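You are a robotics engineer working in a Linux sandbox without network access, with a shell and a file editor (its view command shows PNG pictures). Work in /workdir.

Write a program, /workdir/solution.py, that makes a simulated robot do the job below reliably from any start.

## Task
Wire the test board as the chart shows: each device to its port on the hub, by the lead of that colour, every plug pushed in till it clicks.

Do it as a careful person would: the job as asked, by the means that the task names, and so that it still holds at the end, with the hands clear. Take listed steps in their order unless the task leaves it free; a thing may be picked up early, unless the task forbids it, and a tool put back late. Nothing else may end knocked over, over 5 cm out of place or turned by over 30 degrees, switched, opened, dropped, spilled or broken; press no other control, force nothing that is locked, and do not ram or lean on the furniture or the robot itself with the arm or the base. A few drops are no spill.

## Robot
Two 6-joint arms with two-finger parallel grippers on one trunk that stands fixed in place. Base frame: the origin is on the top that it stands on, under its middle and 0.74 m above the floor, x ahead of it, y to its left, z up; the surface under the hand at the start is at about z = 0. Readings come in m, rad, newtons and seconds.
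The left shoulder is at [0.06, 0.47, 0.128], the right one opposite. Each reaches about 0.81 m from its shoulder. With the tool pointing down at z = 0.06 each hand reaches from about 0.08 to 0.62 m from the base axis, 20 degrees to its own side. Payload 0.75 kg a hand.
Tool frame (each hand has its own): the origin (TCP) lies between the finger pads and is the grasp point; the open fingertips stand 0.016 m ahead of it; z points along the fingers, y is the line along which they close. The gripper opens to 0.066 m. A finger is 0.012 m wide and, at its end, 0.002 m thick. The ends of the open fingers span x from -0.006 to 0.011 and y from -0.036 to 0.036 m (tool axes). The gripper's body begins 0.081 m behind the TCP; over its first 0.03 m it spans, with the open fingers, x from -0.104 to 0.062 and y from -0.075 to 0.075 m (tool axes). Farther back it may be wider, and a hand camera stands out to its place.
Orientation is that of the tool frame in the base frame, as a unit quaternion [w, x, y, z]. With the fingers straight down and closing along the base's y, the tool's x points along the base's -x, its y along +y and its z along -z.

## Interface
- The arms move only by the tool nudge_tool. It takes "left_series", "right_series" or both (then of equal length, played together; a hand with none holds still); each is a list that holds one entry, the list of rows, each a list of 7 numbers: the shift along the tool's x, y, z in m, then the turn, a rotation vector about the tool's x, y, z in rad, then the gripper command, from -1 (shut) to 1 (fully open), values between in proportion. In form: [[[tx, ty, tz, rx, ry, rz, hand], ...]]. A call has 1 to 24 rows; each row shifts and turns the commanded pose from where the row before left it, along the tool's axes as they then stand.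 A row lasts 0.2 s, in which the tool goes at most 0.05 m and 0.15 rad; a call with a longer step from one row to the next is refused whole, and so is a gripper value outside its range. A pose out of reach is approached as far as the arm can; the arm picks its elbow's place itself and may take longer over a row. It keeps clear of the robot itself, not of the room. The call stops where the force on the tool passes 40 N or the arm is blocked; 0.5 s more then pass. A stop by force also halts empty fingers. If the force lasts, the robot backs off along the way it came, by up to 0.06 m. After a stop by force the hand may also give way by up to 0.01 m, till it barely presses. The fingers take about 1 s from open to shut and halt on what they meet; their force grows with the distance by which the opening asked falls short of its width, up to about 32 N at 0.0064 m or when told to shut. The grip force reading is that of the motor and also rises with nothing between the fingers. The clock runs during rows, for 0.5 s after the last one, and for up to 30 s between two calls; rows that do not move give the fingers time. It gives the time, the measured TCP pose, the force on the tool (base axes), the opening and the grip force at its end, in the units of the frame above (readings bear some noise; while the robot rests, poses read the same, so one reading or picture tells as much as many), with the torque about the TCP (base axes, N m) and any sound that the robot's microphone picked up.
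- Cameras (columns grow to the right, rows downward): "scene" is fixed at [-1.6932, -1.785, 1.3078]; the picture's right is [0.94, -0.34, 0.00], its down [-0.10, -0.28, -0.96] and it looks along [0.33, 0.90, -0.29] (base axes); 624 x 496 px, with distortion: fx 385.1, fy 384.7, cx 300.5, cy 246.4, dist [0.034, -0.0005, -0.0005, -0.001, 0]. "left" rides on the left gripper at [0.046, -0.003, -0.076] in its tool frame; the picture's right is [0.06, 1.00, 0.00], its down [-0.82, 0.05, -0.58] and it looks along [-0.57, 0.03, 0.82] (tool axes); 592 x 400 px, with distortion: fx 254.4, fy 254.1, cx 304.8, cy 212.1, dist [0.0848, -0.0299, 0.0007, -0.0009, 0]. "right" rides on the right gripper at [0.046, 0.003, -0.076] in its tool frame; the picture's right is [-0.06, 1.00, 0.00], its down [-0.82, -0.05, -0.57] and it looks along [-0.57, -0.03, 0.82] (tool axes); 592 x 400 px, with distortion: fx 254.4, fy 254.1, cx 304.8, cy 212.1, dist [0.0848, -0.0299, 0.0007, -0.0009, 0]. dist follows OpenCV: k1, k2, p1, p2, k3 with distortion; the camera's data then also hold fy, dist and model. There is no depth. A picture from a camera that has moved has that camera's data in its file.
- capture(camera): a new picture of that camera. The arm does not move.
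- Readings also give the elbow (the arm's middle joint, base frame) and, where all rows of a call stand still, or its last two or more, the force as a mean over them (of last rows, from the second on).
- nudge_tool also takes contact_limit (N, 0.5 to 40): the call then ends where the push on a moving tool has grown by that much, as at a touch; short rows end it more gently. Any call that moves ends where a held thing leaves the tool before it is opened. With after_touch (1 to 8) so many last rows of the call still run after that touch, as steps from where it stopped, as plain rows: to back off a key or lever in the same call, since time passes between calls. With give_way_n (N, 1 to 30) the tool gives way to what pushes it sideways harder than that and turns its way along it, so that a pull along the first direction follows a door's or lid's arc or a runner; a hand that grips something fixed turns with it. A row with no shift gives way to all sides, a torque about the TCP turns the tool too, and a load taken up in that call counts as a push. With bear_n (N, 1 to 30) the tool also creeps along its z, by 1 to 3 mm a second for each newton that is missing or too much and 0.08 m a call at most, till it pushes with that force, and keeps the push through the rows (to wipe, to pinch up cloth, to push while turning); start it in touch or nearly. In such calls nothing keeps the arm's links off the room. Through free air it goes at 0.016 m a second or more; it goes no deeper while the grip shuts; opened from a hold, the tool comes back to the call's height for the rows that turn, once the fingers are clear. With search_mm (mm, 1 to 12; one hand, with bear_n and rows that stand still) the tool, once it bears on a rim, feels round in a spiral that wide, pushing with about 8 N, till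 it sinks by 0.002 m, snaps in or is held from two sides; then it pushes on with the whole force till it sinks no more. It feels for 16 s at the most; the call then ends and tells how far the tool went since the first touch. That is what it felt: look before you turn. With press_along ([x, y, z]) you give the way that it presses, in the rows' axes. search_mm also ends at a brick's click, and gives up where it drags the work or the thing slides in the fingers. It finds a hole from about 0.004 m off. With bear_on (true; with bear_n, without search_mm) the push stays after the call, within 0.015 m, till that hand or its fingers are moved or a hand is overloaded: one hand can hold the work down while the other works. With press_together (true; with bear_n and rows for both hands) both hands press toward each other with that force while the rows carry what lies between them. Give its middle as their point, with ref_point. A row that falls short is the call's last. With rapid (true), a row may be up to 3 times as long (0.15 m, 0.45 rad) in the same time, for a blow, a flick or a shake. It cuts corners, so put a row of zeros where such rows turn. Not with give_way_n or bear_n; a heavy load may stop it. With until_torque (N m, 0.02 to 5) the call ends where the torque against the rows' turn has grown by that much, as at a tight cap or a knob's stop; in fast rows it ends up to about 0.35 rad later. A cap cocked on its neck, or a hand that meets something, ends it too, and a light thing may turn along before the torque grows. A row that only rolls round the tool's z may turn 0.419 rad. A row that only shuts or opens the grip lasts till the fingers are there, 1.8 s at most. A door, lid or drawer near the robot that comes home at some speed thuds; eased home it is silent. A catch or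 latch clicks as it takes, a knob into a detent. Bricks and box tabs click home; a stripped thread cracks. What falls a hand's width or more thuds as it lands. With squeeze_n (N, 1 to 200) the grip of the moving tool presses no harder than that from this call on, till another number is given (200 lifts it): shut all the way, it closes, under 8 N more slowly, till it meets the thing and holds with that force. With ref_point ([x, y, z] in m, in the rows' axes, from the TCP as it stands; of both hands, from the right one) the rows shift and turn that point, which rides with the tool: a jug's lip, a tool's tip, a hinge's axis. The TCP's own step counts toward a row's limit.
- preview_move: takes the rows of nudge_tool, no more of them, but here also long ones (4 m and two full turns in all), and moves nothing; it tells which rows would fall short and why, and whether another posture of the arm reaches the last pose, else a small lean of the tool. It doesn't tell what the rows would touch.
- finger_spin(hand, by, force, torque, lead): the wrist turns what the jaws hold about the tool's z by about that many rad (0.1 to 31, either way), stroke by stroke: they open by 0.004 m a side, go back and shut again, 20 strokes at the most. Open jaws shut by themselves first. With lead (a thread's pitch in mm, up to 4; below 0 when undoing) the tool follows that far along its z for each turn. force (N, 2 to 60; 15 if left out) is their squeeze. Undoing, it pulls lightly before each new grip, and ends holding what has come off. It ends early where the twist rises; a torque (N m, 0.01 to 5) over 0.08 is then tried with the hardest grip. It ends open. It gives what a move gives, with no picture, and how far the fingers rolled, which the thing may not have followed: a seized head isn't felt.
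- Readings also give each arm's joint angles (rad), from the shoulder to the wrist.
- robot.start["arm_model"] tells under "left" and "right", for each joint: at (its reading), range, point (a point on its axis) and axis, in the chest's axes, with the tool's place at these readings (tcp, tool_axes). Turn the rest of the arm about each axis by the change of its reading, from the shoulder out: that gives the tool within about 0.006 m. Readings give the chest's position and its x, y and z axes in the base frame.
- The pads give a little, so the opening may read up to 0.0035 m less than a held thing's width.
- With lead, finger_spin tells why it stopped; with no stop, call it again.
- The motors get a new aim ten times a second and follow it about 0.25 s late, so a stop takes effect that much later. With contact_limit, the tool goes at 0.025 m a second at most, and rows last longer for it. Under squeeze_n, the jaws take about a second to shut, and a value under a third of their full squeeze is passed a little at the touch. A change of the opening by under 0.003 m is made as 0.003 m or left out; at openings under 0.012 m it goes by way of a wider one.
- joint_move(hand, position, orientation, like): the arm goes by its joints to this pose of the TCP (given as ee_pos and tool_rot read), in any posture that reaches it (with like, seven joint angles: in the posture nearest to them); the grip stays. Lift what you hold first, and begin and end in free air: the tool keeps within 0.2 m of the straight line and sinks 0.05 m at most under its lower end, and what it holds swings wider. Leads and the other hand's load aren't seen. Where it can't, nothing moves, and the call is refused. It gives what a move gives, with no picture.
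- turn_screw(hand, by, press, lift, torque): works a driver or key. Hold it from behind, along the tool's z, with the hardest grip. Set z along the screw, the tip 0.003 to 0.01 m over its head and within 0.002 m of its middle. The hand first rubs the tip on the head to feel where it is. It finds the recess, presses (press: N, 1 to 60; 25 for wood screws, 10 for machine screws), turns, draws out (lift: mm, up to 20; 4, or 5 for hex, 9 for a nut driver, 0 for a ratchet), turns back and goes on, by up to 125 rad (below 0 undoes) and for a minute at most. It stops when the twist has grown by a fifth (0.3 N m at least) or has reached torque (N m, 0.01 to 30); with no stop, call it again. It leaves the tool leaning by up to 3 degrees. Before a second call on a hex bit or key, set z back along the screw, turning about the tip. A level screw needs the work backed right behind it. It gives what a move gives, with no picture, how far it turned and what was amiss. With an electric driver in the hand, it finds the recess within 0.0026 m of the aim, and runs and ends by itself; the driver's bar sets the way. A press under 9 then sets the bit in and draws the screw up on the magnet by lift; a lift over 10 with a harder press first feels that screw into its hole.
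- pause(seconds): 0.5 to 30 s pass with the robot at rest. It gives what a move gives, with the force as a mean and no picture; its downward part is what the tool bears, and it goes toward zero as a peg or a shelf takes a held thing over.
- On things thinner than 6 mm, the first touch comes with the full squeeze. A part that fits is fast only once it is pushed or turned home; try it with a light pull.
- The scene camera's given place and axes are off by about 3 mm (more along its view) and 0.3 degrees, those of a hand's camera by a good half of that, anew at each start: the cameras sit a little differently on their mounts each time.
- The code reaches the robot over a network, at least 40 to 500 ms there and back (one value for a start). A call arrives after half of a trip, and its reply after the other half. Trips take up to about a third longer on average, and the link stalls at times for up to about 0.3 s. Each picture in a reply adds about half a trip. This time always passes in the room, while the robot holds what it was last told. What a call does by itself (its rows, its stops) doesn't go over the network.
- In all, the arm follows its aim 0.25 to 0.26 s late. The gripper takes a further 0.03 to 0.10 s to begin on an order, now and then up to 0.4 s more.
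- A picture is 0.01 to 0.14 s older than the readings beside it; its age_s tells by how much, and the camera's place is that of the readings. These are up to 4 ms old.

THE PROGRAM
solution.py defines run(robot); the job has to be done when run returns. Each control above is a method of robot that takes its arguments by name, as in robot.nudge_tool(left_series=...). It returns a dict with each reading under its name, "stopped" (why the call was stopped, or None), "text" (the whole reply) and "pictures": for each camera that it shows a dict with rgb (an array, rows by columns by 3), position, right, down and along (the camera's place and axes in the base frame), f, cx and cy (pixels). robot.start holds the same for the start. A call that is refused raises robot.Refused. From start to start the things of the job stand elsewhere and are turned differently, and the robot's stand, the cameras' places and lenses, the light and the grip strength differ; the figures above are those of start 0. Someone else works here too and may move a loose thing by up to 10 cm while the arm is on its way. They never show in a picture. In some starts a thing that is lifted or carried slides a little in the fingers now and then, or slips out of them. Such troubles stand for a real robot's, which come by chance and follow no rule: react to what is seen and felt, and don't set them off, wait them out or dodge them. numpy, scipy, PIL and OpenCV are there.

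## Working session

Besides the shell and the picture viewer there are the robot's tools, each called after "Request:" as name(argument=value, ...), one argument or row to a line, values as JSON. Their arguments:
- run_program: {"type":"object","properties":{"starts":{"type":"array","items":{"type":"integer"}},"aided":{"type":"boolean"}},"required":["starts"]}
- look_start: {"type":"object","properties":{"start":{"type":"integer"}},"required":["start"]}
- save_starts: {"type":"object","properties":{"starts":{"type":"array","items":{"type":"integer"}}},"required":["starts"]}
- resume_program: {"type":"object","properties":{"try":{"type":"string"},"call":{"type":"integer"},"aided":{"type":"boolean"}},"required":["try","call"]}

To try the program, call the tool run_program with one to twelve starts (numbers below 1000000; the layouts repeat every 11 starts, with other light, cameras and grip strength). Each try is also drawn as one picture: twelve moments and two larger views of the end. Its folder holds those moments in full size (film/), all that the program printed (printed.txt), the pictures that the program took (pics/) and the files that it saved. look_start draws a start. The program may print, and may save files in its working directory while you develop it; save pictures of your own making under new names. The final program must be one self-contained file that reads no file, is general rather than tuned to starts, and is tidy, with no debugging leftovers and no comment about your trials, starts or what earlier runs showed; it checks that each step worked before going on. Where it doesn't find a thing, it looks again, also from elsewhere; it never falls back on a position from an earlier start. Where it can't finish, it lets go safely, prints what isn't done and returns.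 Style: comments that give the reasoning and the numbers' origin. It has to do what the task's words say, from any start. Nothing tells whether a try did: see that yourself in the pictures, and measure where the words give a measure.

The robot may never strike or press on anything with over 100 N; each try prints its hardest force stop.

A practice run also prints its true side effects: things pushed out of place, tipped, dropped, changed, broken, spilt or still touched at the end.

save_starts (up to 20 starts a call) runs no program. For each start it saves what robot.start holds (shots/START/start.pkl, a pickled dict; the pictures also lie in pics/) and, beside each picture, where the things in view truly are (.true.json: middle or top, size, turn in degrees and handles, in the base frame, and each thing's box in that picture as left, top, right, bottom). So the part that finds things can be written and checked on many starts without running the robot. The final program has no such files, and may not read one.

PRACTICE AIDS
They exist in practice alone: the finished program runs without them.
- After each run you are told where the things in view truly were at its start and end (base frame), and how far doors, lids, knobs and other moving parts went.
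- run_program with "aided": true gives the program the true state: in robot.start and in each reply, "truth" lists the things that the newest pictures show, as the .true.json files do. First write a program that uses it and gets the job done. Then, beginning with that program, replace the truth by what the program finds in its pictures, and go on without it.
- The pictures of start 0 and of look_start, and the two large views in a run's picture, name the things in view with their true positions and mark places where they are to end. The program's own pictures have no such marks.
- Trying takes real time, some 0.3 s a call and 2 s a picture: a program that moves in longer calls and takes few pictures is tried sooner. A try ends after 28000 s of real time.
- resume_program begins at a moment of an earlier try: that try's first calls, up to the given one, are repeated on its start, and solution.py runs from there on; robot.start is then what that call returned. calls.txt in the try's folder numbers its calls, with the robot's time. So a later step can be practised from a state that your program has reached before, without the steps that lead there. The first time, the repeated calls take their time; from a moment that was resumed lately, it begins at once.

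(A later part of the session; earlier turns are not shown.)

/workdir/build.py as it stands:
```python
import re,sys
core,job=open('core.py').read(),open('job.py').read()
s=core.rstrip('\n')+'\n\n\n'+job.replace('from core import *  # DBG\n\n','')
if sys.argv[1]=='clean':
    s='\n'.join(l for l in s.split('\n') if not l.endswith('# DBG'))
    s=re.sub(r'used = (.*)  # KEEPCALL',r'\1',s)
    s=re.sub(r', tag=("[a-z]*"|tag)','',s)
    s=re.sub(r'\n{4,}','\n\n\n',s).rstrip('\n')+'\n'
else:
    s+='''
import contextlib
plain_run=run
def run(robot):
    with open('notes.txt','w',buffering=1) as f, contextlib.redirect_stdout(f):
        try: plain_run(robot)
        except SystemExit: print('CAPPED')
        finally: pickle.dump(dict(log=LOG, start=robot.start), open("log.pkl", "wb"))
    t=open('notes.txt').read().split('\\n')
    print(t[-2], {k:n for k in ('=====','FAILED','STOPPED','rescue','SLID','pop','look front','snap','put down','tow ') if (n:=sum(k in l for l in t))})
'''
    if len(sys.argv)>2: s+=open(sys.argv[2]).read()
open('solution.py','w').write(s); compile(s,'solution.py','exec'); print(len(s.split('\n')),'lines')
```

```bash
cd /workdir && sed -n 1,430p core.py
```

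```text
"""Wires the test board as its chart shows.

The arms' readings are off by millimetres and degrees, far more than a socket forgives. So all work is done in the
board's frame (origin on the table under the middle of the hub's front, x into the board, y to the left, z up), and
every hand-camera picture that shows some of the board refines a model of that arm's errors.

1. Each hand finds the board and calibrates itself on the sockets. One hand reads the chart.
2. Each plug is found, seen again from close by, gripped, measured in the fingers and pushed in till it clicks.
3. Each plug is looked at once more. One that stands out or has come loose is done again.

Lengths are in metres, angles in rad, poses are 4 x 4 matrices. A plug's frame lies in the middle of its body, with x
toward its nose and z up. Sizes and colours of the board, the plugs and the chart are measured from hand-camera
pictures; the hand's sizes are from the robot's description.
"""
import copy
import itertools
from contextlib import suppress

import cv2
import numpy as np
from scipy.ndimage import gaussian_filter1d
from scipy.optimize import linear_sum_assignment
from scipy.spatial.transform import Rotation

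import pickle, time  # DBG
np.set_printoptions(precision=1, suppress=True, linewidth=190)  # DBG
LOG = []  # DBG
def show(v): return np.r_[v[:3] / MM, v[3:6] / DEG].round(1)  # DBG
def where(T): return show(difference(T, np.eye(4)))  # DBG
def note(*a): print(len([e for e in LOG if e["kind"] == "look"]), *a)  # DBG
MM = 0.001
DEG = np.pi / 180


# ------------------------------------------------- Poses and fitting -------------------------------------------------

def pose(position=(0, 0, 0), rotation=None):
    T = np.eye(4)
    T[:3, 3] = position
    if rotation is not None:
        T[:3, :3] = rotation
    return T


def rotvec(v):
    return cv2.Rodrigues(np.asarray(v, float))[0]


def step_pose(v):
    """The pose for six numbers: a shift and a rotation vector."""
    return pose(v[:3], rotvec(v[3:6]))


def inverse(T):
    return pose(-T[:3, :3].T @ T[:3, 3], T[:3, :3].T)


def apply(T, points):
    return np.asarray(points, float) @ T[:3, :3].T + T[:3, 3]


def difference(A, B):
    """Shift and turn that lead from pose B to pose A, in the axes that both are given in."""
    return np.r_[A[:3, 3] - B[:3, 3], Rotation.from_matrix(A[:3, :3] @ B[:3, :3].T).as_rotvec()]


def nearest_rotation(M):
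    """Makes a true rotation of axes that are given with rounded figures."""
    u, _, vt = np.linalg.svd(np.asarray(M, float))
    return u @ vt


def heading(plug):
    return np.arctan2(plug[1, 0], plug[0, 0])


def hand_down(position, lean=0.0, yaw=0.0):
    """A tool pose with the fingers down and closing along y. With a lean above zero they point ahead as well."""
    return pose(position, rotvec([0, 0, yaw]) @ rotvec([0, -lean, 0]) @ np.diag([-1.0, 1.0, -1.0]))


def read_pose(reply, hand):
    w, x, y, z = reply[hand + "_tool_rot"]
    return pose(reply[hand + "_ee_pos"], Rotation.from_quat([x, y, z, w]).as_matrix())


def box_corners(x0, x1, width, height):
    return np.array([(x, y * width / 2, z * height / 2) for x in (x0, x1) for y in (-1, 1) for z in (-1, 1)])


def columns(xs, ys, zs):
    """A grid of points, given in mm, as one column along z for each x and y."""
    return np.stack(np.meshgrid(xs, ys, zs, indexing="ij"), -1).reshape(-1, len(zs), 3) * MM


def jacobian(f, x, eps=1e-5):
    """The value of f at x and its derivatives there."""
    f0 = f(x)
    return f0, np.array([(f(x + eps * e) - f0) / eps for e in np.eye(len(x))]).T


def peak_offset(before, at, after):
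    """Where the parabola through three samples has its peak, counted from the middle one."""
    curve = before - 2 * at + after
    return 0.5 * (before - after) / curve if curve < 0 else 0.0


def evolve(score, guesses, jitter, random):
    """Searches for the row with the highest score by breeding from the best ones. Gives that row and its score."""
    for k in range(14):
        scores = score(guesses)
        # Many parents at first keep rival solutions alive. Steps between two parents follow slanting ridges.
        best = guesses[np.argsort(-scores)[:max(20, int(400 * 0.75 ** k))]]
        a, b, c = (best[random.integers(len(best), size=2500)] for _ in range(3))
        bred = a + random.normal(0, jitter, a.shape) * 0.82 ** k + (b - c) * random.choice([0, 0.5], (2500, 1))
        guesses = np.r_[best, bred]
    return guesses[0], scores.max()


# ------------------------------------------------------ Pictures ------------------------------------------------------

# The leads' hues in degrees. The gap between yellow and blue holds the green table.
HUES = {"red": (-20, 15), "orange": (15, 38), "yellow": (38, 64), "blue": (195, 245), "purple": (250, 320)}
COLOURS = [*HUES, "white"]
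# Glare and shade move the warm hues into their neighbours' ranges.
SHADES = {"red": ["red", "orange"], "orange": ["red", "orange", "yellow"], "yellow": ["orange", "yellow"]}
TABLE_RGB = np.array([111.0, 136.0, 97.0])  # seen from above in average light
# One finger's outline as its hand's camera sees it, in the tool frame, with y counted outward from the pad.
FINGER_OUTLINE = np.array([(9, 0, 16), (-2, 0, 16), (-10, 0, -50), (-10, 0, -66),
                           (10, 80, -66), (21, 80, -40), (21, 21, -40)]) * MM


class Picture:
    """A hand camera's picture.

    `reading` is the camera's pose as the robot gives it, `pose` is its pose in the board's frame once that is known,
    and `clear` is 1 at the pixels that nothing hides.
    """

    def __init__(self, data):
        self.rgb = np.asarray(data["rgb"]).astype(np.float32)
        self.grey = self.rgb.mean(axis=2)
        self.focal = np.array([data["f"], data.get("fy", data["f"])], float)
        self.centre = np.array([data["cx"], data["cy"]], float)
        self.dist = np.array(data.get("dist", np.zeros(5)), float)
        axes = np.array([data["right"], data["down"], data["along"]]).T
        self.reading = pose(data["position"], nearest_rotation(axes))
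        self.pose = self.reading
        self.clear = np.ones(self.grey.shape, np.float32)
        self.masks = {}

    def project(self, points, camera=None):
        camera = self.pose if camera is None else camera
        return self.pixels((np.asarray(points, float) - camera[:3, 3]) @ camera[:3, :3])

    def pixels(self, c):
        """OpenCV's lens model for points in the camera's frame."""
        depth = np.maximum(c[..., 2], 1e-4)
        x, y = c[..., 0] / depth, c[..., 1] / depth
        r2 = np.minimum(x * x + y * y, 2.5)  # beyond the picture's corners the polynomial would fold back into it
        k1, k2, p1, p2, k3 = self.dist.tolist()
        k = 1 + r2 * (k1 + r2 * (k2 + r2 * k3))
        xy = np.clip(x * y, -2, 2)
        u = x * k + 2 * p1 * xy + p2 * (r2 + 2 * np.minimum(x * x, r2))
        v = y * k + 2 * p2 * xy + p1 * (r2 + 2 * np.minimum(y * y, r2))
        return np.clip(np.stack([u, v], -1) * self.focal + self.centre, -5000, 5000)

    @staticmethod
    def sample(image, pixels):
        """The image's values at a table of pixels, zero outside the picture."""
        uv = pixels.astype(np.float32)
        return cv2.remap(image, uv[..., 0], uv[..., 1], cv2.INTER_LINEAR)

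    def mask_fingers(self, mount, gap):
        for side in (-1, 1):
            corners = (FINGER_OUTLINE + [0, gap / 2, 0]) * [1, side, 1]
            outline = np.concatenate([np.linspace(a, b, 8) for a, b in zip(corners, np.roll(corners, -1, axis=0))])
            cv2.fillPoly(self.clear, [np.round(self.project(outline, mount)).astype(np.int32)], 0.0)
        self.clear[:2] = 0

    def cover(self, image, corners):
        """Zeroes the image where it shows the convex body with these corners."""
        seen_from = apply(inverse(self.pose), corners)
        if seen_from[:, 2].min() > 0.02:
            cv2.fillConvexPoly(image, cv2.convexHull(np.round(self.pixels(seen_from)).astype(np.int32)), 0.0)

    def without(self, plugs):
        """This picture with these plugs (body and boot, and a millimetre around them) counted as hidden."""
        rest = copy.copy(self)
        rest.clear = self.clear.copy()
        for plug in plugs:
            self.cover(rest.clear, apply(plug, box_corners(-26 * MM, 15 * MM, 17 * MM, 16 * MM)))
        return rest

    def without_leads(self, own):
        """This picture with the leads of the other colours counted as hiding what lies under them."""
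        rest, small = copy.copy(self), np.ones((3, 3), np.uint8)
        for colour in set(COLOURS) - set(SHADES.get(own, [own])):
            mask = cv2.morphologyEx((self.mask(colour) * self.clear).astype(np.uint8), cv2.MORPH_OPEN, small)
            _, labels, stats, _ = cv2.connectedComponentsWithStats(mask)
            # A patch of under 60 px is no longer than a plug, and may be a gleam on it or its metal nose.
            long = np.hypot(stats[:, cv2.CC_STAT_WIDTH], stats[:, cv2.CC_STAT_HEIGHT]) > 60
            rest.clear = rest.clear * (1 - cv2.dilate(mask * long[labels], small))
        return rest

    def table_colour(self):
        """The green table is in every picture, so it serves as the measure of the light and of the camera's cast."""
        rgb = cv2.GaussianBlur(self.rgb, (0, 0), 0.6)
        hue, saturation, value = np.moveaxis(cv2.cvtColor(rgb, cv2.COLOR_RGB2HSV), -1, 0)
        table = (hue > 70) & (hue < 140) & (saturation > 0.14) & (value > 40) & (self.clear > 0)
        return np.median(rgb[table], axis=0) if table.sum() > 500 else TABLE_RGB

    def mask(self, colour):
        """1 where the picture has this lead's colour."""
        if not self.masks:
            self.masks.update({name: mask.astype(np.float32) for name, mask in self.sort_colours().items()})
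        return self.masks[colour]

    def sort_colours(self):
        rgb, green = cv2.GaussianBlur(self.rgb, (0, 0), 0.6), self.table_colour()
        hue, saturation, value = np.moveaxis(cv2.cvtColor(rgb, cv2.COLOR_RGB2HSV), -1, 0)
        # Where the red channel is burnt out, warm colours grow pale and drift toward yellow by up to 10 degrees.
        glare = value > 245
        hue = hue - glare * np.interp(saturation, [0.4, 0.6], [10, 0])
        # White is pale and bright, redder than a gleam on the table, and less red than the wooden plank.
        pale = saturation < np.where(glare, 0.26, 0.33)
        redder = rgb[..., 0] / (rgb[..., 1] + 1) > 1.13 * green[0] / green[1]
        masks = {"white": pale & (value > 0.6 * green[1]) & redder & (rgb[..., 0] < 1.22 * rgb[..., 1])}
        for colour, (low, high) in HUES.items():
            # Warm light dulls blue and purple and gives grey things a warm hue, hence the two thresholds.
            strong = saturation > np.where(glare, 0.26, 0.3 if low > 180 else 0.45)
            masks[colour] = ((hue - low) % 360 < high - low) & strong & (value > 0.2 * green[1])
        return masks


def likeness(off):
    """How well colours agree, from the difference of their logarithms.

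    Shading changes brightness more than hue, so brightness has twice the tolerance. A plain mismatch counts below
    zero, so that it is worse than not being seen.
    """
    light = off.mean(-1)
    return np.exp(-(((off - light[..., None]) ** 2).sum(-1) / 0.3 ** 2 + light ** 2 / 0.6 ** 2) / 2) - 0.3


# ----------------------------------------------------- The board -----------------------------------------------------

# The hub and the six devices stand on one plank, with their sockets in one row in the plane x = 0.
SOCKET_Z = 40 * MM
# name: (y, shape, grey level of the face around it as a share of its rim's)
SOCKETS = {
    "battery": (330 * MM, "round", 0.45), "drive": (252 * MM, "block", 0.6), "arm": (182 * MM, "block", 0.45),
    "POWER": (119 * MM, "round", 0.12), "1": (85 * MM, "block", 0.12), "2": (51 * MM, "block", 0.12),
    "3": (17 * MM, "block", 0.12), "4": (-17 * MM, "block", 0.12), "5": (-51 * MM, "block", 0.12),
    "USB": (-85 * MM, "flat", 0.12), "LAMP": (-119 * MM, "round", 0.12),
    "sensor": (-182 * MM, "block", 0.45), "camera": (-252 * MM, "flat", 1.3), "lamp": (-324 * MM, "round", 0.9),
}
# Width and height of a socket's dark mouth, and the width of the bright rim around it.
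MOUTH = {"block": (13.0 * MM, 8.9 * MM), "flat": (13.0 * MM, 5.4 * MM), "round": (6.1 * MM, 6.1 * MM)}
RIM = 0.9 * MM
# The fronts of the devices and the hub: y from, y to, colour. The colours hold where the table has MAT_RGB.
BOXES = [(0.296, 0.364, (25, 65, 125)), (0.224, 0.280, (90, 88, 85)), (0.154, 0.210, (150, 25, 15)),
         (-0.140, 0.140, (35, 32, 27)), (-0.210, -0.154, (20, 100, 90)), (-0.280, -0.224, (180, 168, 150)),
         (-0.354, -0.294, (185, 140, 10))]
PLANK_RGB, MAT_RGB = (100, 75, 35), (75, 100, 62)
PLANK_EDGE = np.array([4.5, 0.5]) * MM  # x and z of the line where the plank meets the table
# Lowest and highest corners of what the hand has to keep off: the row of boxes, and the taller parts on the devices.
OBSTACLES = [((0, -0.39, 0), (0.1, 0.39, 0.066)), ((0.005, 0.15, 0), (0.1, 0.29, 0.122)),
             ((0.005, -0.36, 0), (0.1, -0.15, 0.122))]


def guess_board(picture):
    """The board's pose in the base frame and the camera's in the board's frame, roughly, from the boxes' colours."""
    points, colours = [], []
    for y0, y1, rgb in BOXES:
        for y in np.linspace(y0 + 0.007, y1 - 0.007, int((y1 - y0) / 0.03) + 2):
            points += [(0, y, 0.022), (0, y, 0.046), (0.006, y, 0.065), (0.004, y, 0.006), (-0.01, y, 0)]
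            colours += [rgb, rgb, rgb, PLANK_RGB, MAT_RGB]
    # Adding 15 grey levels keeps the grain of dark pixels from counting as colour.
    points, wanted = np.array(points, np.float32), np.log(np.array(colours, np.float32) + 15)
    image = np.log(picture.rgb * MAT_RGB / picture.table_colour() + 15).astype(np.float32)
    eye, axes = picture.reading[:3, 3], picture.reading[:3, :3]

    def poses(v):
        """A row holds the board's x, y and heading, and the error of the camera's reading in turn and in height."""
        boards = Rotation.from_rotvec(v[:, 2:3] * [0, 0, 1]).as_matrix()
        turns = boards.transpose(0, 2, 1) @ Rotation.from_rotvec(v[:, 3:6]).as_matrix() @ axes
        return np.einsum("nji,nj->ni", boards, eye - v[:, [0, 1, 6]]), turns

    def score(v):
        places, turns = poses(v)
        uv = picture.pixels((points - places[:, None].astype(np.float32)) @ turns.astype(np.float32))
        fit = (likeness(picture.sample(image, uv) - wanted) * picture.sample(picture.clear, uv)).sum(1)
        return fit - 0.5 * ((v[:, 3:] / errors) ** 2).sum(1)

    # The robot's description puts the hand's true pose some millimetres and 2 to 6 degrees from its reading. The
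    # board is sought wherever the two arms could reach all its sockets.
    errors = np.r_[[3 * DEG] * 3, 6 * MM]
    random = np.random.default_rng(0)
    v = np.c_[random.uniform([0.15, -0.25, -20 * DEG], [0.7, 0.25, 20 * DEG], (30000, 3)),
              random.normal(0, errors, (30000, 4))]
    v, _ = evolve(score, v, np.r_[10 * MM, 10 * MM, 1.5 * DEG, errors / 3], random)
    places, turns = poses(v[None])
    return pose([v[0], v[1], 0], rotvec([0, 0, v[2]])), pose(places[0], turns[0])


def face_grid(y, z):
    return np.stack(np.broadcast_arrays(0.0, y[None, :], z[:, None]), -1)


def socket_pattern(shape, level, cell, blur):
    """A socket seen square on: its dark mouth, its bright rim and 2 mm of the face around it."""
    half = np.array(MOUTH[shape]) / 2
    ny, nz = np.ceil((half + RIM + 2 * MM) / cell).astype(int)
    y, z = np.abs(np.arange(-ny, ny + 1) * cell)[None], np.abs(np.arange(-nz, nz + 1) * cell)[:, None]
    outside = np.hypot(y, z) - half[0] if shape == "round" else np.maximum(y - half[0], z - half[1])
    ramp = lambda d: np.clip(d / cell + 0.5, 0, 1)
    pattern = 0.06 + 0.94 * ramp(outside) + (level - 1) * ramp(outside - RIM)
    return cv2.GaussianBlur(pattern.astype(np.float32), (0, 0), blur[0] / cell, sigmaY=blur[1] / cell)


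def find_sockets(picture, reach, skip=()):
    """Seeks each socket within `reach` of where the picture's pose puts it. Gives name, place, pixel and match."""
    found = []
    cell = 0.3 * MM  # the board's front is resampled square on, finer than a pixel at the nearest view
    for name, (y, shape, level) in SOCKETS.items():
        centre = np.array([0, y, SOCKET_Z])
        uv = picture.project([centre, centre + [0, MM, 0], centre + [0, 0, MM]])
        scale = np.linalg.norm(uv[1:] - uv[0], axis=1) / MM
        # Under 0.4 px a millimetre the lowest mouth is only two pixels high.
        if name in skip or scale.min() < 0.4 / MM or picture.sample(picture.clear, uv[None, :1])[0, 0] < 1:
            continue
        pattern = socket_pattern(shape, level, cell, 0.8 / scale)  # the lens blurs by about 0.8 px
        # In a view from above, an error of the pose moves the socket farther in z than in y.
        n = (reach / cell * np.array([np.clip(scale[0] / scale[1], 1, 3), 1])).astype(int) + 1
        nz, ny = np.array(pattern.shape) // 2 + n
        grid = face_grid(y + np.arange(-ny, ny + 1) * cell, SOCKET_Z + np.arange(-nz, nz + 1) * cell)
        patch = picture.sample(picture.grey, picture.project(grid))
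        # Taking off most of the local mean leaves the rim to decide, not the shadows and reflections on the face.
        sharp = lambda a: a - 0.8 * cv2.GaussianBlur(a, (0, 0), 2 * MM / cell, borderType=cv2.BORDER_REPLICATE)
        match = cv2.matchTemplate(sharp(patch), sharp(pattern), cv2.TM_CCOEFF_NORMED)
        i, j = np.unravel_index(np.argmax(match), match.shape)
        # A peak on the border is no peak, and a weak one may be the lettering above the socket.
        if not (0 < i < 2 * n[0] and 0 < j < 2 * n[1]) or match[i, j] < 0.65:
            continue
        dz = (i - n[0] + peak_offset(*match[i - 1:i + 2, j])) * cell
        dy = (j - n[1] + peak_offset(*match[i, j - 1:j + 2])) * cell
        found.append((name, centre, picture.project(centre + [0, dy, dz]), match[i, j]))
    return found


def find_plank_edge(picture, reach):
    """Seeks the plank's foot, which stays in view where the fingers hide the sockets. Gives place, pixel and normal."""
    found = []
    cell = 0.25 * MM
    offsets = np.arange(-reach - 3 * MM, reach + 3 * MM, cell)
    strip = face_grid(np.linspace(-8 * MM, 8 * MM, 12), np.zeros(1))
    for y in np.arange(-0.36, 0.361, 0.024):
        point = np.array([PLANK_EDGE[0], y, PLANK_EDGE[1]])
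        across = np.cross(point - picture.pose[:3, 3], [0, 1, 0])
        across /= np.linalg.norm(across)
        pixels = picture.project(point + strip + offsets[:, None, None] * across)
        if picture.sample(picture.clear, pixels).min() < 1:
            continue
        # The median over the 16 mm strip ignores a lead that crosses it. The edge is where red overtakes green.
        rgb = np.median(picture.sample(picture.rgb, pixels), axis=1)
        scale = np.linalg.norm(pixels[-1, 0] - pixels[0, 0]) / len(offsets)
        slope = gaussian_filter1d(rgb[:, 0] - rgb[:, 1], 1.0 / scale, order=1)
        k = int(np.argmax(slope))
        n = int(3 * MM / cell)
        if not n <= k < len(slope) - n:
            continue
        # It counts only with green 3 mm before it and brown 3 mm behind it.
        table, wood = rgb[k - n], rgb[k + n]
        if not (table[1] > 1.05 * table[0] and 1.05 * wood[1] < wood[0] < 1.6 * wood[1] and wood[1] > 1.2 * wood[2]):
            continue
        seen = point + across * (offsets[k] + cell * peak_offset(*slope[k - 1:k + 2]))
        a, b = picture.project([seen, seen + [0, MM, 0]])
        along = (b - a) / np.linalg.norm(b - a)
        found.append((point, a, np.array([-along[1], along[0]])))
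    return found


# ----------------------------------------------------- The chart -----------------------------------------------------

# The chart stands behind the board. It shows a row of devices and, below them, a dark bar with the hub's ports. A line
# leaves each device downward and enters its port from above, so the colours at these ends tell the wiring and the
# crossings between them needn't be traced. Places on it are in mm: u to the left, v up from the row of devices.
DEVICES = ["battery", "drive", "arm", "sensor", "camera", "lamp"]
PORTS = ["POWER", "1", "2", "3", "4", "5", "USB", "LAMP"]
DEVICE_U, PORT_U = (2.5 - np.arange(6)) * 67.4, (3.5 - np.arange(8)) * 49.0
# The devices' colours as a share of the paper's, and the hues of the printed lines.
DEVICE_INKS = [(0.3, 0.42, 0.7), (0.52, 0.51, 0.53), (0.8, 0.28, 0.26), (0.28, 0.6, 0.6), (1, 1, 1), (1, 0.82, 0.28)]
LINE_HUES = {"red": 3, "orange": 25, "yellow": 50, "blue": 220, "purple": 272}
# Where to seek it, as x, y, z, turn and backward lean of the row of devices: the middle of the search and its spread.
CHART_MIDDLE = np.array([0.255, 0, 0.199, 0, 27 * DEG])
CHART_SPREAD = np.array([0.02, 0.1, 0.01, 4 * DEG, 3 * DEG])


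def chart_pixels(picture, charts, places):
    """The pixels of these places on the chart, for each of several poses of the chart."""
    x, y, z, yaw, lean = charts.T[:, :, None].astype(np.float32)
    left, up = np.array(list(places), np.float32).T * MM
    back = up * np.sin(lean)
    points = [x + back * np.cos(yaw) - left * np.sin(yaw), y + back * np.sin(yaw) + left * np.cos(yaw),
              z + up * np.cos(lean)]
    return picture.project(np.stack(points, -1))


def find_chart(picture, rgb):
    """The chart's pose, from the devices' colours, the paper around them and the bar's upper edge; or None."""
    marks = [(u + du, v, ink) for u, ink in zip(DEVICE_U, DEVICE_INKS) for du in (-25, 0, 25) for v in (-12, 12)]
    marks += [(u + du, v, (1, 1, 1)) for u in DEVICE_U for du, v in ((-20, -22), (20, -22), (-34, 0), (34, 0), (0, 22))]
    for u in np.r_[PORT_U - 20, PORT_U + 20]:
        marks += [(u, -116, (1, 1, 1)), (u, -126, (0.28, 0.27, 0.28))]
    places, inks = [mark[:2] for mark in marks], np.log(np.array([mark[2] for mark in marks], np.float32) + 0.1)
    image = np.log(rgb + 0.1)

    def score(charts):
        uv = chart_pixels(picture, charts, places)
        fit = (likeness(picture.sample(image, uv) - inks) * picture.sample(picture.clear, uv)).sum(1)
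        return fit - 0.5 * (((charts - CHART_MIDDLE) / CHART_SPREAD) ** 2).sum(1)

    random = np.random.default_rng(0)
    chart, best = evolve(score, random.normal(CHART_MIDDLE, CHART_SPREAD, (20000, 5)), CHART_SPREAD / 5, random)
    note("chart", np.r_[chart[:3] / MM, chart[3:] / DEG], round(best / len(marks), 2))  # DBG
    return chart if best >= 0.3 * len(marks) else None  # a perfect match scores 0.7 a mark


def line_misfits(across):
```

```bash
cd /workdir && sed -n 430,842p core.py
```

```text
def line_misfits(across):
    """How badly each colour fits a line, from its cross-section in steps of 1 mm with bare paper at both ends."""
    across = across / np.maximum(across[:3].mean(0), across[-3:].mean(0))
    hues, saturations, _ = cv2.cvtColor(across[None, 8:-8], cv2.COLOR_RGB2HSV)[0].T
    hue, coloured = hues[np.argmax(saturations)], np.clip(saturations.max() / 0.25 - 0.5, 0, 1)
    # The white line shows only by its grey outline, which tells it from a port without a line.
    outlined = np.clip((1 - across[6:-6].mean(1).min()) / 0.08, 0, 1)
    misfits = [min(abs((hue - h + 180) % 360 - 180) / 40, 1) + 1 - coloured for h in LINE_HUES.values()]
    return misfits + [coloured + 1 - outlined]


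def read_chart(picture):
    """The wiring as {colour: (device, port)}, or None if this picture doesn't show it beyond doubt."""
    # The brighter half of the field between the devices and the bar is bare paper, which sets the white balance.
    field = itertools.product(range(-80, 81, 4), range(-110, -20, 4))
    middle = picture.sample(picture.rgb, chart_pixels(picture, CHART_MIDDLE[None], field))[0]
    rgb = picture.rgb / np.median(middle[middle.sum(1) >= np.median(middle.sum(1))], axis=0)
    chart = find_chart(picture, rgb)
    if chart is None:
        return None
    ends = []
    for names, us, vs in ((DEVICES, DEVICE_U, (-51, -53, -55)), (PORTS, PORT_U, (-106, -110, -114))):
        misfits = []
        for u in us:
            places = itertools.product(u + np.arange(-16, 17), vs)
            uv = chart_pixels(picture, chart[None], places).reshape(-1, len(vs), 2)
            if picture.sample(picture.clear, uv).min() < 1:
                return None
            misfits.append(line_misfits(picture.sample(rgb, uv).mean(1)))
        # Each colour is used once, which settles a doubt between neighbouring hues.
        colours, chosen = linear_sum_assignment(np.transpose(misfits))
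        note("   ", [names[k] for k in chosen], np.transpose(misfits)[colours, chosen] * 10, np.array(misfits)[:, -1] * 10)  # DBG
        if np.transpose(misfits)[colours, chosen].max() > 0.6:
            return None
        ends.append([names[k] for k in chosen])
    wiring = dict(zip([*LINE_HUES, "white"], zip(*ends)))
    # A lead has like plugs at both ends, so a pair of unlike sockets means a misreading.
    return wiring if all(SOCKETS[device][1] == SOCKETS[port][1] for device, port in wiring.values()) else None


# ----------------------------------------------------- The plugs -----------------------------------------------------

# A plug is a box with rounded edges. It has a metal nose in front and a tapered boot, where the lead enters, behind.
BODY = np.array([28, 15, 14]) * MM
ROUNDING = 1.8 * MM
BOOT_LENGTH, BOOT_RADIUS = 10 * MM, 4.5 * MM
NOSE = {"round": 8 * MM, "flat": 8 * MM, "block": 12 * MM}
# What has a plug's colour: its body, its boot and the first piece of lead. On a white plug the nose looks white too.
PLUG_PARTS = [box_corners(-14 * MM, 14 * MM, 14 * MM, 13 * MM), box_corners(-24 * MM, -14 * MM, 6.5 * MM, 6.5 * MM),
              box_corners(-34 * MM, -24 * MM, 3.5 * MM, 3.5 * MM)]
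FLAT_NOSE = box_corners(14 * MM, 21 * MM, 11 * MM, 4 * MM)
HALF_TURN = pose(rotation=np.diag([-1.0, -1.0, 1.0]))
# How far a plug may be from the expected pose, along and about its own axes. One picture tells little of depth and
# tilt, so these are held tight wherever the table, the pads or a socket settle them.
LYING = np.r_[2 * MM, 3 * MM, 0.5 * MM, 1 * DEG, 1 * DEG, 8 * DEG]
PROPPED = np.r_[5 * MM, 5 * MM, 3 * MM, 15 * DEG, 10 * DEG, 15 * DEG]
SEEN_LYING = np.r_[3 * MM, 3 * MM, 0.2 * MM, DEG, DEG, 5 * DEG]
SEEN_PROPPED = np.r_[3 * MM, 3 * MM, 2 * MM, 8 * DEG, 6 * DEG, 5 * DEG]
HELD = np.r_[0.5 * MM, MM, 0.4 * MM, DEG, 0.6 * DEG, DEG]
SLID = np.r_[5 * MM, MM, 2 * MM, DEG, 10 * DEG, DEG]
IN_SOCKET = np.r_[3 * MM, MM, 0.5 * MM, DEG, DEG, 3 * DEG]


def seat(socket, out=0.0):
    """The pose of a plug that is home in this socket, or `out` short of it."""
    return pose([-BODY[0] / 2 - out, SOCKETS[socket][0], SOCKET_Z])


def same(plug, other):
    """Whether two sightings are of one plug: two plugs can't lie closer than their width."""
    return np.linalg.norm(plug[:3, 3] - other[:3, 3]) < 0.013


def body_outline(eye):
    """Points on the plug's outline as seen from `eye`, and the outward direction at each (plug frame)."""
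    core = BODY / 2 - ROUNDING
    points, normals, corners = [], [], {}
    # A rounded edge belongs to the outline where the line of sight grazes it.
    for axis, sj, sk in itertools.product(range(3), (-1, 1), (-1, 1)):
        j, k = (axis + 1) % 3, (axis + 2) % 3
        middle, normal = np.zeros(3), np.zeros(3)
        middle[j], middle[k] = sj * core[j], sk * core[k]
        view = eye - middle
        normal[j], normal[k] = view[k], -view[j]
        normal *= np.sign(normal[j] * sj + normal[k] * sk) / np.linalg.norm(normal)
        if min(normal[j] * sj, normal[k] * sk) >= 0:
            edge = middle + np.outer(np.linspace(-1, 1, (14, 12, 7)[axis]), np.eye(3)[axis] * core)
            points += list(edge)
            normals += [normal] * len(edge)
            for end in (edge[0], edge[-1]):
                corners.setdefault(tuple(end), []).append(normal)
    for corner, sides in corners.items():
        for share in (0.33, 0.67):
            points.append(corner)
            normals.append(share * sides[0] + (1 - share) * sides[-1])
    normals = np.array(normals) / np.linalg.norm(normals, axis=1, keepdims=True)
    points = np.array(points) + ROUNDING * normals
    # Where the boot or the lead is in line with a point, there is the same colour on both sides and no edge to see.
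    rays = (points - eye) / np.linalg.norm(points - eye, axis=1, keepdims=True)
    keep = np.ones(len(points), bool)
    for back in np.linspace(2 * MM, 2 * BOOT_LENGTH, 12):
        radius = np.interp(back, [0, BOOT_LENGTH], [BOOT_RADIUS, 3 * MM]) + 0.6 * MM
        keep &= np.linalg.norm(np.cross(rays, [-BODY[0] / 2 - back, 0, 0] - eye), axis=1) > radius
    return points[keep], normals[keep]


def outline_edges(picture, colour, plug, camera, reach, darker):
    """Seeks the plug's edge across its expected outline, `reach` pixels each way.

    An edge is where the plug's colour ends, or falls below the share `darker` of its brightness, as it does in its
    glow on the table or the fingers. Gives point, pixel and normal for each, and how many could have been found.
    """
    points, normals = body_outline(apply(inverse(plug), camera[:3, 3]))
    if colour == "white" and reach > 3:  # a wide search would take the nose's tip for the body's front
        points, normals = points[normals[:, 0] < 0.1], normals[normals[:, 0] < 0.1]
    uv = picture.project(apply(plug, points), camera)
    out = picture.project(apply(plug, points + MM * normals), camera) - uv
    out /= np.linalg.norm(out, axis=1, keepdims=True)
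    # There are four samples to a pixel, so 12 samples are the 3 px that are looked at on either side of an edge.
    offsets = np.arange(-reach - 3, reach + 3.01, 0.25)
    lines, sideways = uv[:, None] + offsets[None, :, None] * out[:, None], out[:, None, ::-1] * [1, -1]
    inside = picture.sample(picture.mask(colour), lines)
    clear = picture.sample(picture.clear, lines)
    rgb = np.mean([picture.sample(picture.rgb, lines + s * sideways) for s in (-1, 0, 1)], axis=0)
    window = np.lib.stride_tricks.sliding_window_view
    own, light = window(inside, 6, axis=1).mean(-1), window(rgb.max(-1), 6, axis=1).mean(-1)
    darker = np.where((colour == "white") & (normals[:, :1] > 0.1), 0.88, darker)  # the nose is only a little greyer
    leaves = (own[:, 1:-18] > 0.7) & ((own[:, 18:-1] < 0.5) | (light[:, 18:-1] < darker * light[:, 1:-18]))
    seen = window(clear, 25, axis=1).min(-1) > 0.99
    strength = np.linalg.norm(gaussian_filter1d(rgb, 3, axis=1, order=1), axis=2)
    peak = (strength[:, 12:-12] >= strength[:, 11:-13]) & (strength[:, 12:-12] > strength[:, 13:-11])
    worth = strength[:, 12:-12] * (peak & seen & leaves) / (1 + (offsets[12:-12] / reach) ** 2)
    found = []
    for i, k in enumerate(np.argmax(worth, axis=1)):
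        if worth[i, k] > 0:
            offset = offsets[k + 12] + 0.25 * peak_offset(*strength[i, k + 11:k + 14])
            found.append((points[i], uv[i] + out[i] * offset, out[i]))
    # Hidden points are excused, but no more than 30 % of them: a glimpse of an edge is not yet a plug.
    return found, max(clear[:, np.abs(offsets) <= 3].min(1).sum(), len(found), 0.7 * len(points))


def fit_plug(picture, colour, expected, spread, camera, reaches=(6, 3, 2), darker=0.45):
    """Fits a plug's outline to the picture. Gives its pose and the share of the outline that lies on an edge."""
    v = np.zeros(6)
    information = np.diag(1 / np.asarray(spread) ** 2)
    share = 0.0
    for reach in reaches:
        found, total = outline_edges(picture, colour, expected @ step_pose(v), camera, reach, darker)
        if len(found) < 8:
            return expected @ step_pose(v), 0.0
        points, seen, normals = (np.array(column) for column in zip(*found))

        def misses(w):
            pixels = picture.project(apply(expected @ step_pose(w), points), camera)
            return ((pixels - seen) * normals).sum(1) / 0.6  # in units of an edge's scatter, 0.6 px

        for tolerance in (2 * reach, reach, 1.5):  # stray edges lose their weight step by step
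            r, J = jacobian(misses, v)
            weight = 1 / (1 + (r / tolerance) ** 2)
            v = v - np.linalg.solve(information + J.T @ (J * weight[:, None]), J.T @ (weight * r) + information @ v)
        share = np.sum(np.abs(misses(v)) < 2) / total
    return expected @ step_pose(v), share


def boot_evidence(picture, mask, plug):
    """From 0.5 if the plug's colour shows where this pose has its boot, to -0.5 if it doesn't; 0 if that is hidden."""
    pixels = picture.project(apply(plug, [[(x * MM, 0, MM) for x in range(-26, -17)]]))
    return np.mean((picture.sample(mask, pixels) - 0.5) * picture.sample(picture.clear, pixels))


def rough_pose(plan, known, middle, eye, shapes):
    """The lying pose near `middle` whose shadow on the plan (1 mm a cell, centred there) covers the colour best."""
    rated, half = [], len(plan) // 2 - 14  # this leaves half a plug's length to shift by
    for parts, yaw in itertools.product(shapes, np.arange(0, 360, 10) * DEG):
        drawn = np.zeros((2 * half + 1, 2 * half + 1), np.float32)
        for part in parts:
            p = apply(pose(middle, rotvec([0, 0, yaw])), part)
            p = eye + (p - eye) * ((middle[2] - eye[2]) / (p[:, 2:] - eye[2]))
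            corners = (((p - middle)[:, 1::-1] / MM + half) * 4).astype(np.int32)
            cv2.fillConvexPoly(drawn, cv2.convexHull(corners), 1.0, shift=2)
        both, own = (cv2.matchTemplate(image, drawn, cv2.TM_CCORR) for image in (plan * known, known))
        _, best, _, (j, i) = cv2.minMaxLoc(both / (own + (plan * known).sum() - both + 1))  # overlap over union
        rated.append((best, pose(middle + np.array([i - 14, j - 14, 0]) * MM, rotvec([0, 0, yaw]))))
    return max(rated, key=lambda pair: pair[0])[1]


def find_plugs(whole, colour):
    """The loose plugs of this colour in a picture from above, each with the share of its outline that was found."""
    mask, picture, white = whole.mask(colour), whole.without_leads(colour), colour == "white"
    # A plan of the table in front of the board, at the height of a lying plug's middle, with 1 mm a cell.
    eye, level = picture.pose[:3, 3], BODY[2] / 2
    xs = np.arange(eye[0] - 0.3, min(eye[0] + 0.4, -5 * MM), MM)
    ys = np.arange(eye[1] - 0.35, eye[1] + 0.35, MM)
    if len(xs) < 20:
        return []
    pixels = picture.project(np.stack(np.broadcast_arrays(xs[:, None], ys[None], level), -1))
    plan, known = picture.sample(mask * whole.clear, pixels), picture.sample(picture.clear, pixels)
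    # A 7 mm disc doesn't fit into a lead but does into a plug. Closing then mends a plug that a lead cuts in two.
    disc = lambda size: cv2.getStructuringElement(cv2.MORPH_ELLIPSE, (size, size))
    solid = cv2.morphologyEx((plan > 0.5).astype(np.uint8), cv2.MORPH_OPEN, disc(7))
    solid = cv2.morphologyEx(cv2.morphologyEx(solid, cv2.MORPH_CLOSE, disc(9)), cv2.MORPH_OPEN, disc(9))
    _, _, stats, middles = cv2.connectedComponentsWithStats(solid)
    plugs, shapes = [], [PLUG_PARTS] + [PLUG_PARTS + [FLAT_NOSE]] * white
    dimmest = (0.9 if white else 0.6) * whole.table_colour()[1]
    for area, (j, i) in zip(stats[1:, cv2.CC_STAT_AREA], np.round(middles[1:]).astype(int)):
        if not 150 < area < 2500:  # from a third of a plug's top (420 square mm) to two plugs seen at a slant
            continue
        windows = (np.pad(a, 50)[i:i + 101, j:j + 101] for a in (plan, known))
        rough = rough_pose(*windows, np.array([xs[i], ys[j], level]), eye, shapes)
        plug, share = fit_plug(picture, colour, rough, LYING, picture.pose)
        if share < 0.8:  # it may rest on a lead; this is believed if it fits clearly better and stays above the table
            propped, better = fit_plug(picture, colour, rough @ pose([0, 0, 2 * MM]), PROPPED, picture.pose)
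            if better > share + 0.15 and apply(propped, PLUG_PARTS[0])[:, 2].min() > -1.5 * MM:
                plug, share = propped, better
        # The boot tells back from front. A reflection in the table is dimmer than a plug's top.
        lead = boot_evidence(picture, mask, plug) - boot_evidence(picture, mask, plug @ HALF_TURN)
        top = picture.project(apply(plug, columns(range(-12, 13, 4), (-6, 0, 6), [7])))
        bright = np.median(picture.sample(picture.rgb, top).max(-1)) > dimmest
        outlined = share > (0.65 if area < 800 else 0.55)  # two plugs that touch have no edge between them
        if outlined and abs(lead) > 0.15 and picture.sample(whole.clear, top).mean() > 0.8 and bright:
            plugs.append((plug if lead > 0 else plug @ HALF_TURN, share))
    return plugs


def absent(picture, colour, plug):
    """Whether the picture shows this plug's place, and no plug of that colour there."""
    top = picture.project(apply(plug, columns(np.arange(-12, 3, 2), np.arange(-4, 5, 2), [7])))
    return picture.sample(picture.clear, top).min() > 0.99 and picture.sample(picture.mask(colour), top).mean() < 0.3


def stands_out(picture, colour, socket):
    """How far a plug stands out of its socket: None if the picture can't tell, infinite if no plug is there."""
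    # It may be home, at the detent 4 mm before that, or with its nose barely in.
    fits = [fit_plug(picture, colour, seat(socket, out * MM), IN_SOCKET, picture.pose, darker=0.6) for out in (0, 4, 8)]
    plug, share = max(fits, key=lambda fit: fit[1])
    note("   stands", socket, [(round((seat(socket)[0, 3] - p[0, 3]) / MM, 1), round(s, 2)) for p, s in fits])  # DBG
    if share > 0.6:
        return seat(socket)[0, 3] - plug[0, 3]
    return np.inf if absent(picture, colour, seat(socket)) else None


class Clutter:
    """Tells where leads run near a plug. A point in space can hold one only if every picture shows a lead there."""

    def __init__(self, colour, plug, pictures):
        self.views = []
        for picture in pictures:
            masks = {c: cv2.morphologyEx(picture.mask(c), cv2.MORPH_OPEN, np.ones((3, 3), np.uint8)) for c in COLOURS}
            # The plug itself, the first piece of its own lead and its metal nose are not in the way.
            for own in SHADES.get(colour, [colour]):
                picture.cover(masks[own], apply(plug, box_corners(-16 * MM, 16 * MM, 20 * MM, 17 * MM)))
                picture.cover(masks[own], apply(plug, box_corners(-70 * MM, 0, 13 * MM, 15 * MM)))
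            picture.cover(masks["white"], apply(plug, box_corners(13 * MM, 28 * MM, 15 * MM, 10 * MM)))
            self.views.append((picture, np.max(list(masks.values()), axis=0)))

    def share(self, points):
        """The share of these columns of points that a lead passes through."""
        taken, seen = np.ones(points.shape[:2], np.float32), np.zeros(points.shape[:2], bool)
        for picture, leads in self.views:
            eye, pixels = picture.pose[:3, 3], picture.project(points)
            # Against the coloured board a lead can't be told, so only lines of sight that end on the table count.
            behind = eye[0] + (points[..., 0] - eye[0]) * eye[2] / np.maximum(eye[2] - points[..., 2], MM)
            known = (picture.sample(picture.clear, pixels) > 0.99) & (behind < 2 * MM)
            taken, seen = np.where(known, np.minimum(taken, picture.sample(leads, pixels)), taken), seen | known
        return float((taken * seen > 0.5).any(axis=1).mean())


# ----------------------------------------------- Where an arm truly is -----------------------------------------------

class Kinematics:
    """The robot's own model of an arm, in the base frame."""

    JOINTS = [0, 1, 3, 4, 5, 6]  # of the seven angles that are read, the third belongs to no joint and stays zero

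    def __init__(self, model, chest):
        self.home = np.array(model["at"], float)[self.JOINTS]
        self.range = np.array(model["range"], float)[self.JOINTS]
        self.points = apply(chest, np.array(model["point"], float)[self.JOINTS])
        axes = np.array(model["axis"], float)[self.JOINTS] @ chest[:3, :3].T
        self.axes = axes / np.linalg.norm(axes, axis=1, keepdims=True)
        self.tool = chest @ pose(model["tcp"], nearest_rotation(np.array(model["tool_axes"]).T))

    def forward(self, q, with_jacobian=False):
        T, axes, points = np.eye(4), [], []
        for axis, point, angle in zip(self.axes, self.points, q - self.home):
            axes.append(T[:3, :3] @ axis)
            points.append(apply(T, point))
            R = rotvec(axis * angle)
            T = T @ pose(point - R @ point, R)
        T = T @ self.tool
        if not with_jacobian:
            return T
        return T, np.vstack([np.cross(axes, T[:3, 3] - np.array(points)).T, np.array(axes).T])

    def solve(self, target, q):
        """The joint angles for a tool pose. Steps of 0.3 rad at most keep them in the posture of q."""
        q = np.array(q, float)
        for _ in range(60):
            T, J = self.forward(q, True)
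            error = difference(target, T)
            if np.abs(error).max() < 1e-7:
                break
            change = np.linalg.solve(J.T @ J + 1e-6 * np.eye(6), J.T @ error)
            q += change * min(1.0, 0.3 / np.abs(change).max())
        return q


class Calibration:
    """A Kalman filter that turns an arm's joint readings into true poses in the board's frame.

    Its state has four times six numbers: the base frame's pose on the board, the offsets of the joints, the camera's
    offset on its mount, and an error at the tool that holds only near the present posture (play and sag).
    """

    LOCAL = np.r_[[0.35 * MM] * 3, [0.1 * DEG] * 3]  # what the other three parts leave unexplained
    SURPRISE = np.r_[np.zeros(6), [1 * DEG] * 6, np.zeros(12)]  # added doubt when nothing is where it is expected

    def __init__(self, kinematics, mount):
        self.kinematics, self.mount = kinematics, mount
        self.reset(np.eye(4))

    def reset(self, board):
        self.state = np.zeros(24)
        self.state[:6] = difference(inverse(board), np.eye(4))
        # Board and robot stand on the same level top. The hand's 2 to 6 degrees arise mostly in the light wrist
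        # joints. The camera's figures are those of the robot's description.
        spread = np.r_[20 * MM, 20 * MM, 2 * MM, 0.2 * DEG, 0.2 * DEG, 4 * DEG,
                       np.array([1, 1, 1.5, 3.5, 3.5, 3.5]) * DEG, [1.5 * MM] * 3, [0.25 * DEG] * 3, self.LOCAL]
        self.covariance = np.diag(spread ** 2)
        self.q = None

    def to_base(self, point):
        return apply(inverse(step_pose(self.state[:6])), point)

    def tool(self, q, state=None):
        s = self.state if state is None else state
        return step_pose(s[:6]) @ self.kinematics.forward(q + s[6:12]) @ step_pose(s[18:])

    def camera_on_tool(self, state=None):
        return self.mount @ step_pose((self.state if state is None else state)[12:18])

    def camera(self, q, state=None):
        return self.tool(q, state) @ self.camera_on_tool(state)

    def joints_for(self, target, q):
        """The joint readings at which the tool truly has this pose."""
        s = self.state
        wanted = inverse(step_pose(s[:6])) @ target @ inverse(step_pose(s[18:]))
        return self.kinematics.solve(wanted, q + s[6:12]) - s[6:12]

    def moved_to(self, q):
        """Lets the local error fade: after 0.4 rad in the joints a third of it is left."""
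        if self.q is not None:
            keep = 0.9 * np.exp(-np.linalg.norm(q - self.q) / 0.4)
            fade = np.r_[np.ones(18), [keep] * 6]
            self.state = self.state * fade
            self.covariance = self.covariance * np.outer(fade, fade)
            self.covariance[18:, 18:] += np.diag(self.LOCAL ** 2) * (1 - keep ** 2)
        self.q = q

    def update(self, picture, q, skip=(), guess=None):
        """Learns from a picture and sets its pose. Gives the names of the sockets that were used."""
        self.moved_to(q)
        # The hub's sockets repeat every 34 mm, so a rough guess is also tried to either side.
        guesses = [None] if guess is None else [pose([0, y * MM, 0]) @ guess for y in (0, -20, 20)]
        fits = [self.fit(picture, q, skip, guess, self.covariance) for guess in guesses]
        state, covariance, sockets, edges = max(fits, key=lambda fit: sum(fit[2].values()))
        if not sockets and edges < 3:
            # A wider search finds false marks more easily, so it needs two of them or one that is beyond doubt.
            wider = self.fit(picture, q, skip, guess, self.covariance + np.diag(self.SURPRISE ** 2))
            note("   wider", wider[2:])  # DBG
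            if len(wider[2]) + wider[3] / 4 >= 2 or max(wider[2].values(), default=0) > 0.85:
                state, covariance, sockets, edges = wider
        self.state, self.covariance = state, covariance
        picture.pose = self.camera(q)
        self.edges = edges  # DBG
        return list(sockets)

    def fit(self, picture, q, skip, guess, covariance):
        """Gives the new state and covariance, the sockets that agree with it and how many edge points do."""
        prior, information = self.state, np.linalg.inv(covariance)
        state, used, edges = prior, {}, 0
        for _ in range(0 if guess is None else 3):
            r, J = jacobian(lambda s: difference(self.camera(q, s), guess) / MM, state)
            state = state - np.linalg.solve(information + J.T @ J, J.T @ r + information @ (state - prior))
        for _ in range(4):
            picture.pose = self.camera(q, state)
            # The search reaches four standard deviations, but less than halfway to the next socket.
            ahead = np.array([0, np.clip(picture.pose[1, 3], -0.33, 0.33), SOCKET_Z])
            on_camera = apply(inverse(picture.pose), ahead)
            _, J = jacobian(lambda s: apply(self.camera(q, s), on_camera), state)
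            reach = np.clip(4 * np.sqrt(np.trace(J @ covariance @ J.T)), 3 * MM, 15 * MM)
            sockets, edge = find_sockets(picture, reach, skip), find_plank_edge(picture, reach)
            if len(sockets) + len(edge) == 0:
                break
            # A socket counts in two directions, good to 0.2 px if it matches well. An edge counts in one, to 0.7 px.
            points = np.array([s[1] for s in sockets for _ in (0, 1)] + [e[0] for e in edge])
            seen = np.array([s[2] for s in sockets for _ in (0, 1)] + [e[1] for e in edge])
            normals = np.array([n for _ in sockets for n in ((1, 0), (0, 1))] + [e[2] for e in edge], float)
            noise = np.r_[[0.2 + 2 * max(0, 0.9 - s[3]) for s in sockets for _ in (0, 1)], [0.7] * len(edge)]
            misses = lambda s: ((picture.project(points, self.camera(q, s)) - seen) * normals).sum(1) / noise
            for tolerance in (30, 10, 5, 3, 2, 2):  # false marks lose their weight step by step
                r, J = jacobian(misses, state)
                size = np.abs(r)
                size[:2 * len(sockets)] = np.repeat(np.hypot(*r[:2 * len(sockets)].reshape(-1, 2).T), 2)
                weight = 1 / (1 + (size / tolerance) ** 2) ** 2
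                covariance = np.linalg.inv(information + J.T @ (J * weight[:, None]))
                state = state - covariance @ (J.T @ (weight * r) + information @ (state - prior))
            used = {s[0]: s[3] for s, w in zip(sockets, weight[::2]) if w > 0.15}
            edges = int(np.sum(weight[2 * len(sockets):] > 0.15))
            if reach < 5 * MM:
                break
        return state, covariance, used, edges
```

```bash
cd /workdir && python build.py clean && grep -n -E "DBG|KEEPCALL|note\(|tag|LOG|pickle|open\(|truth" solution.py; awk 'length>120' solution.py | wc -l; cp solution.py old/solution_026_clean.py
```

```text
1666 lines
1458:        # Stages of (pushes in N, upward force in N, speed). The detent takes some 15 N, and the joints' friction
1461:        stages = (ramp, 0, 0.12), ([hard], 0, 0.6), ([26], -7, 0.3), ([26], 9, 0.3), ([28], -3, 0.9)
1462:        for pushes, lift, speed in stages:
0
```

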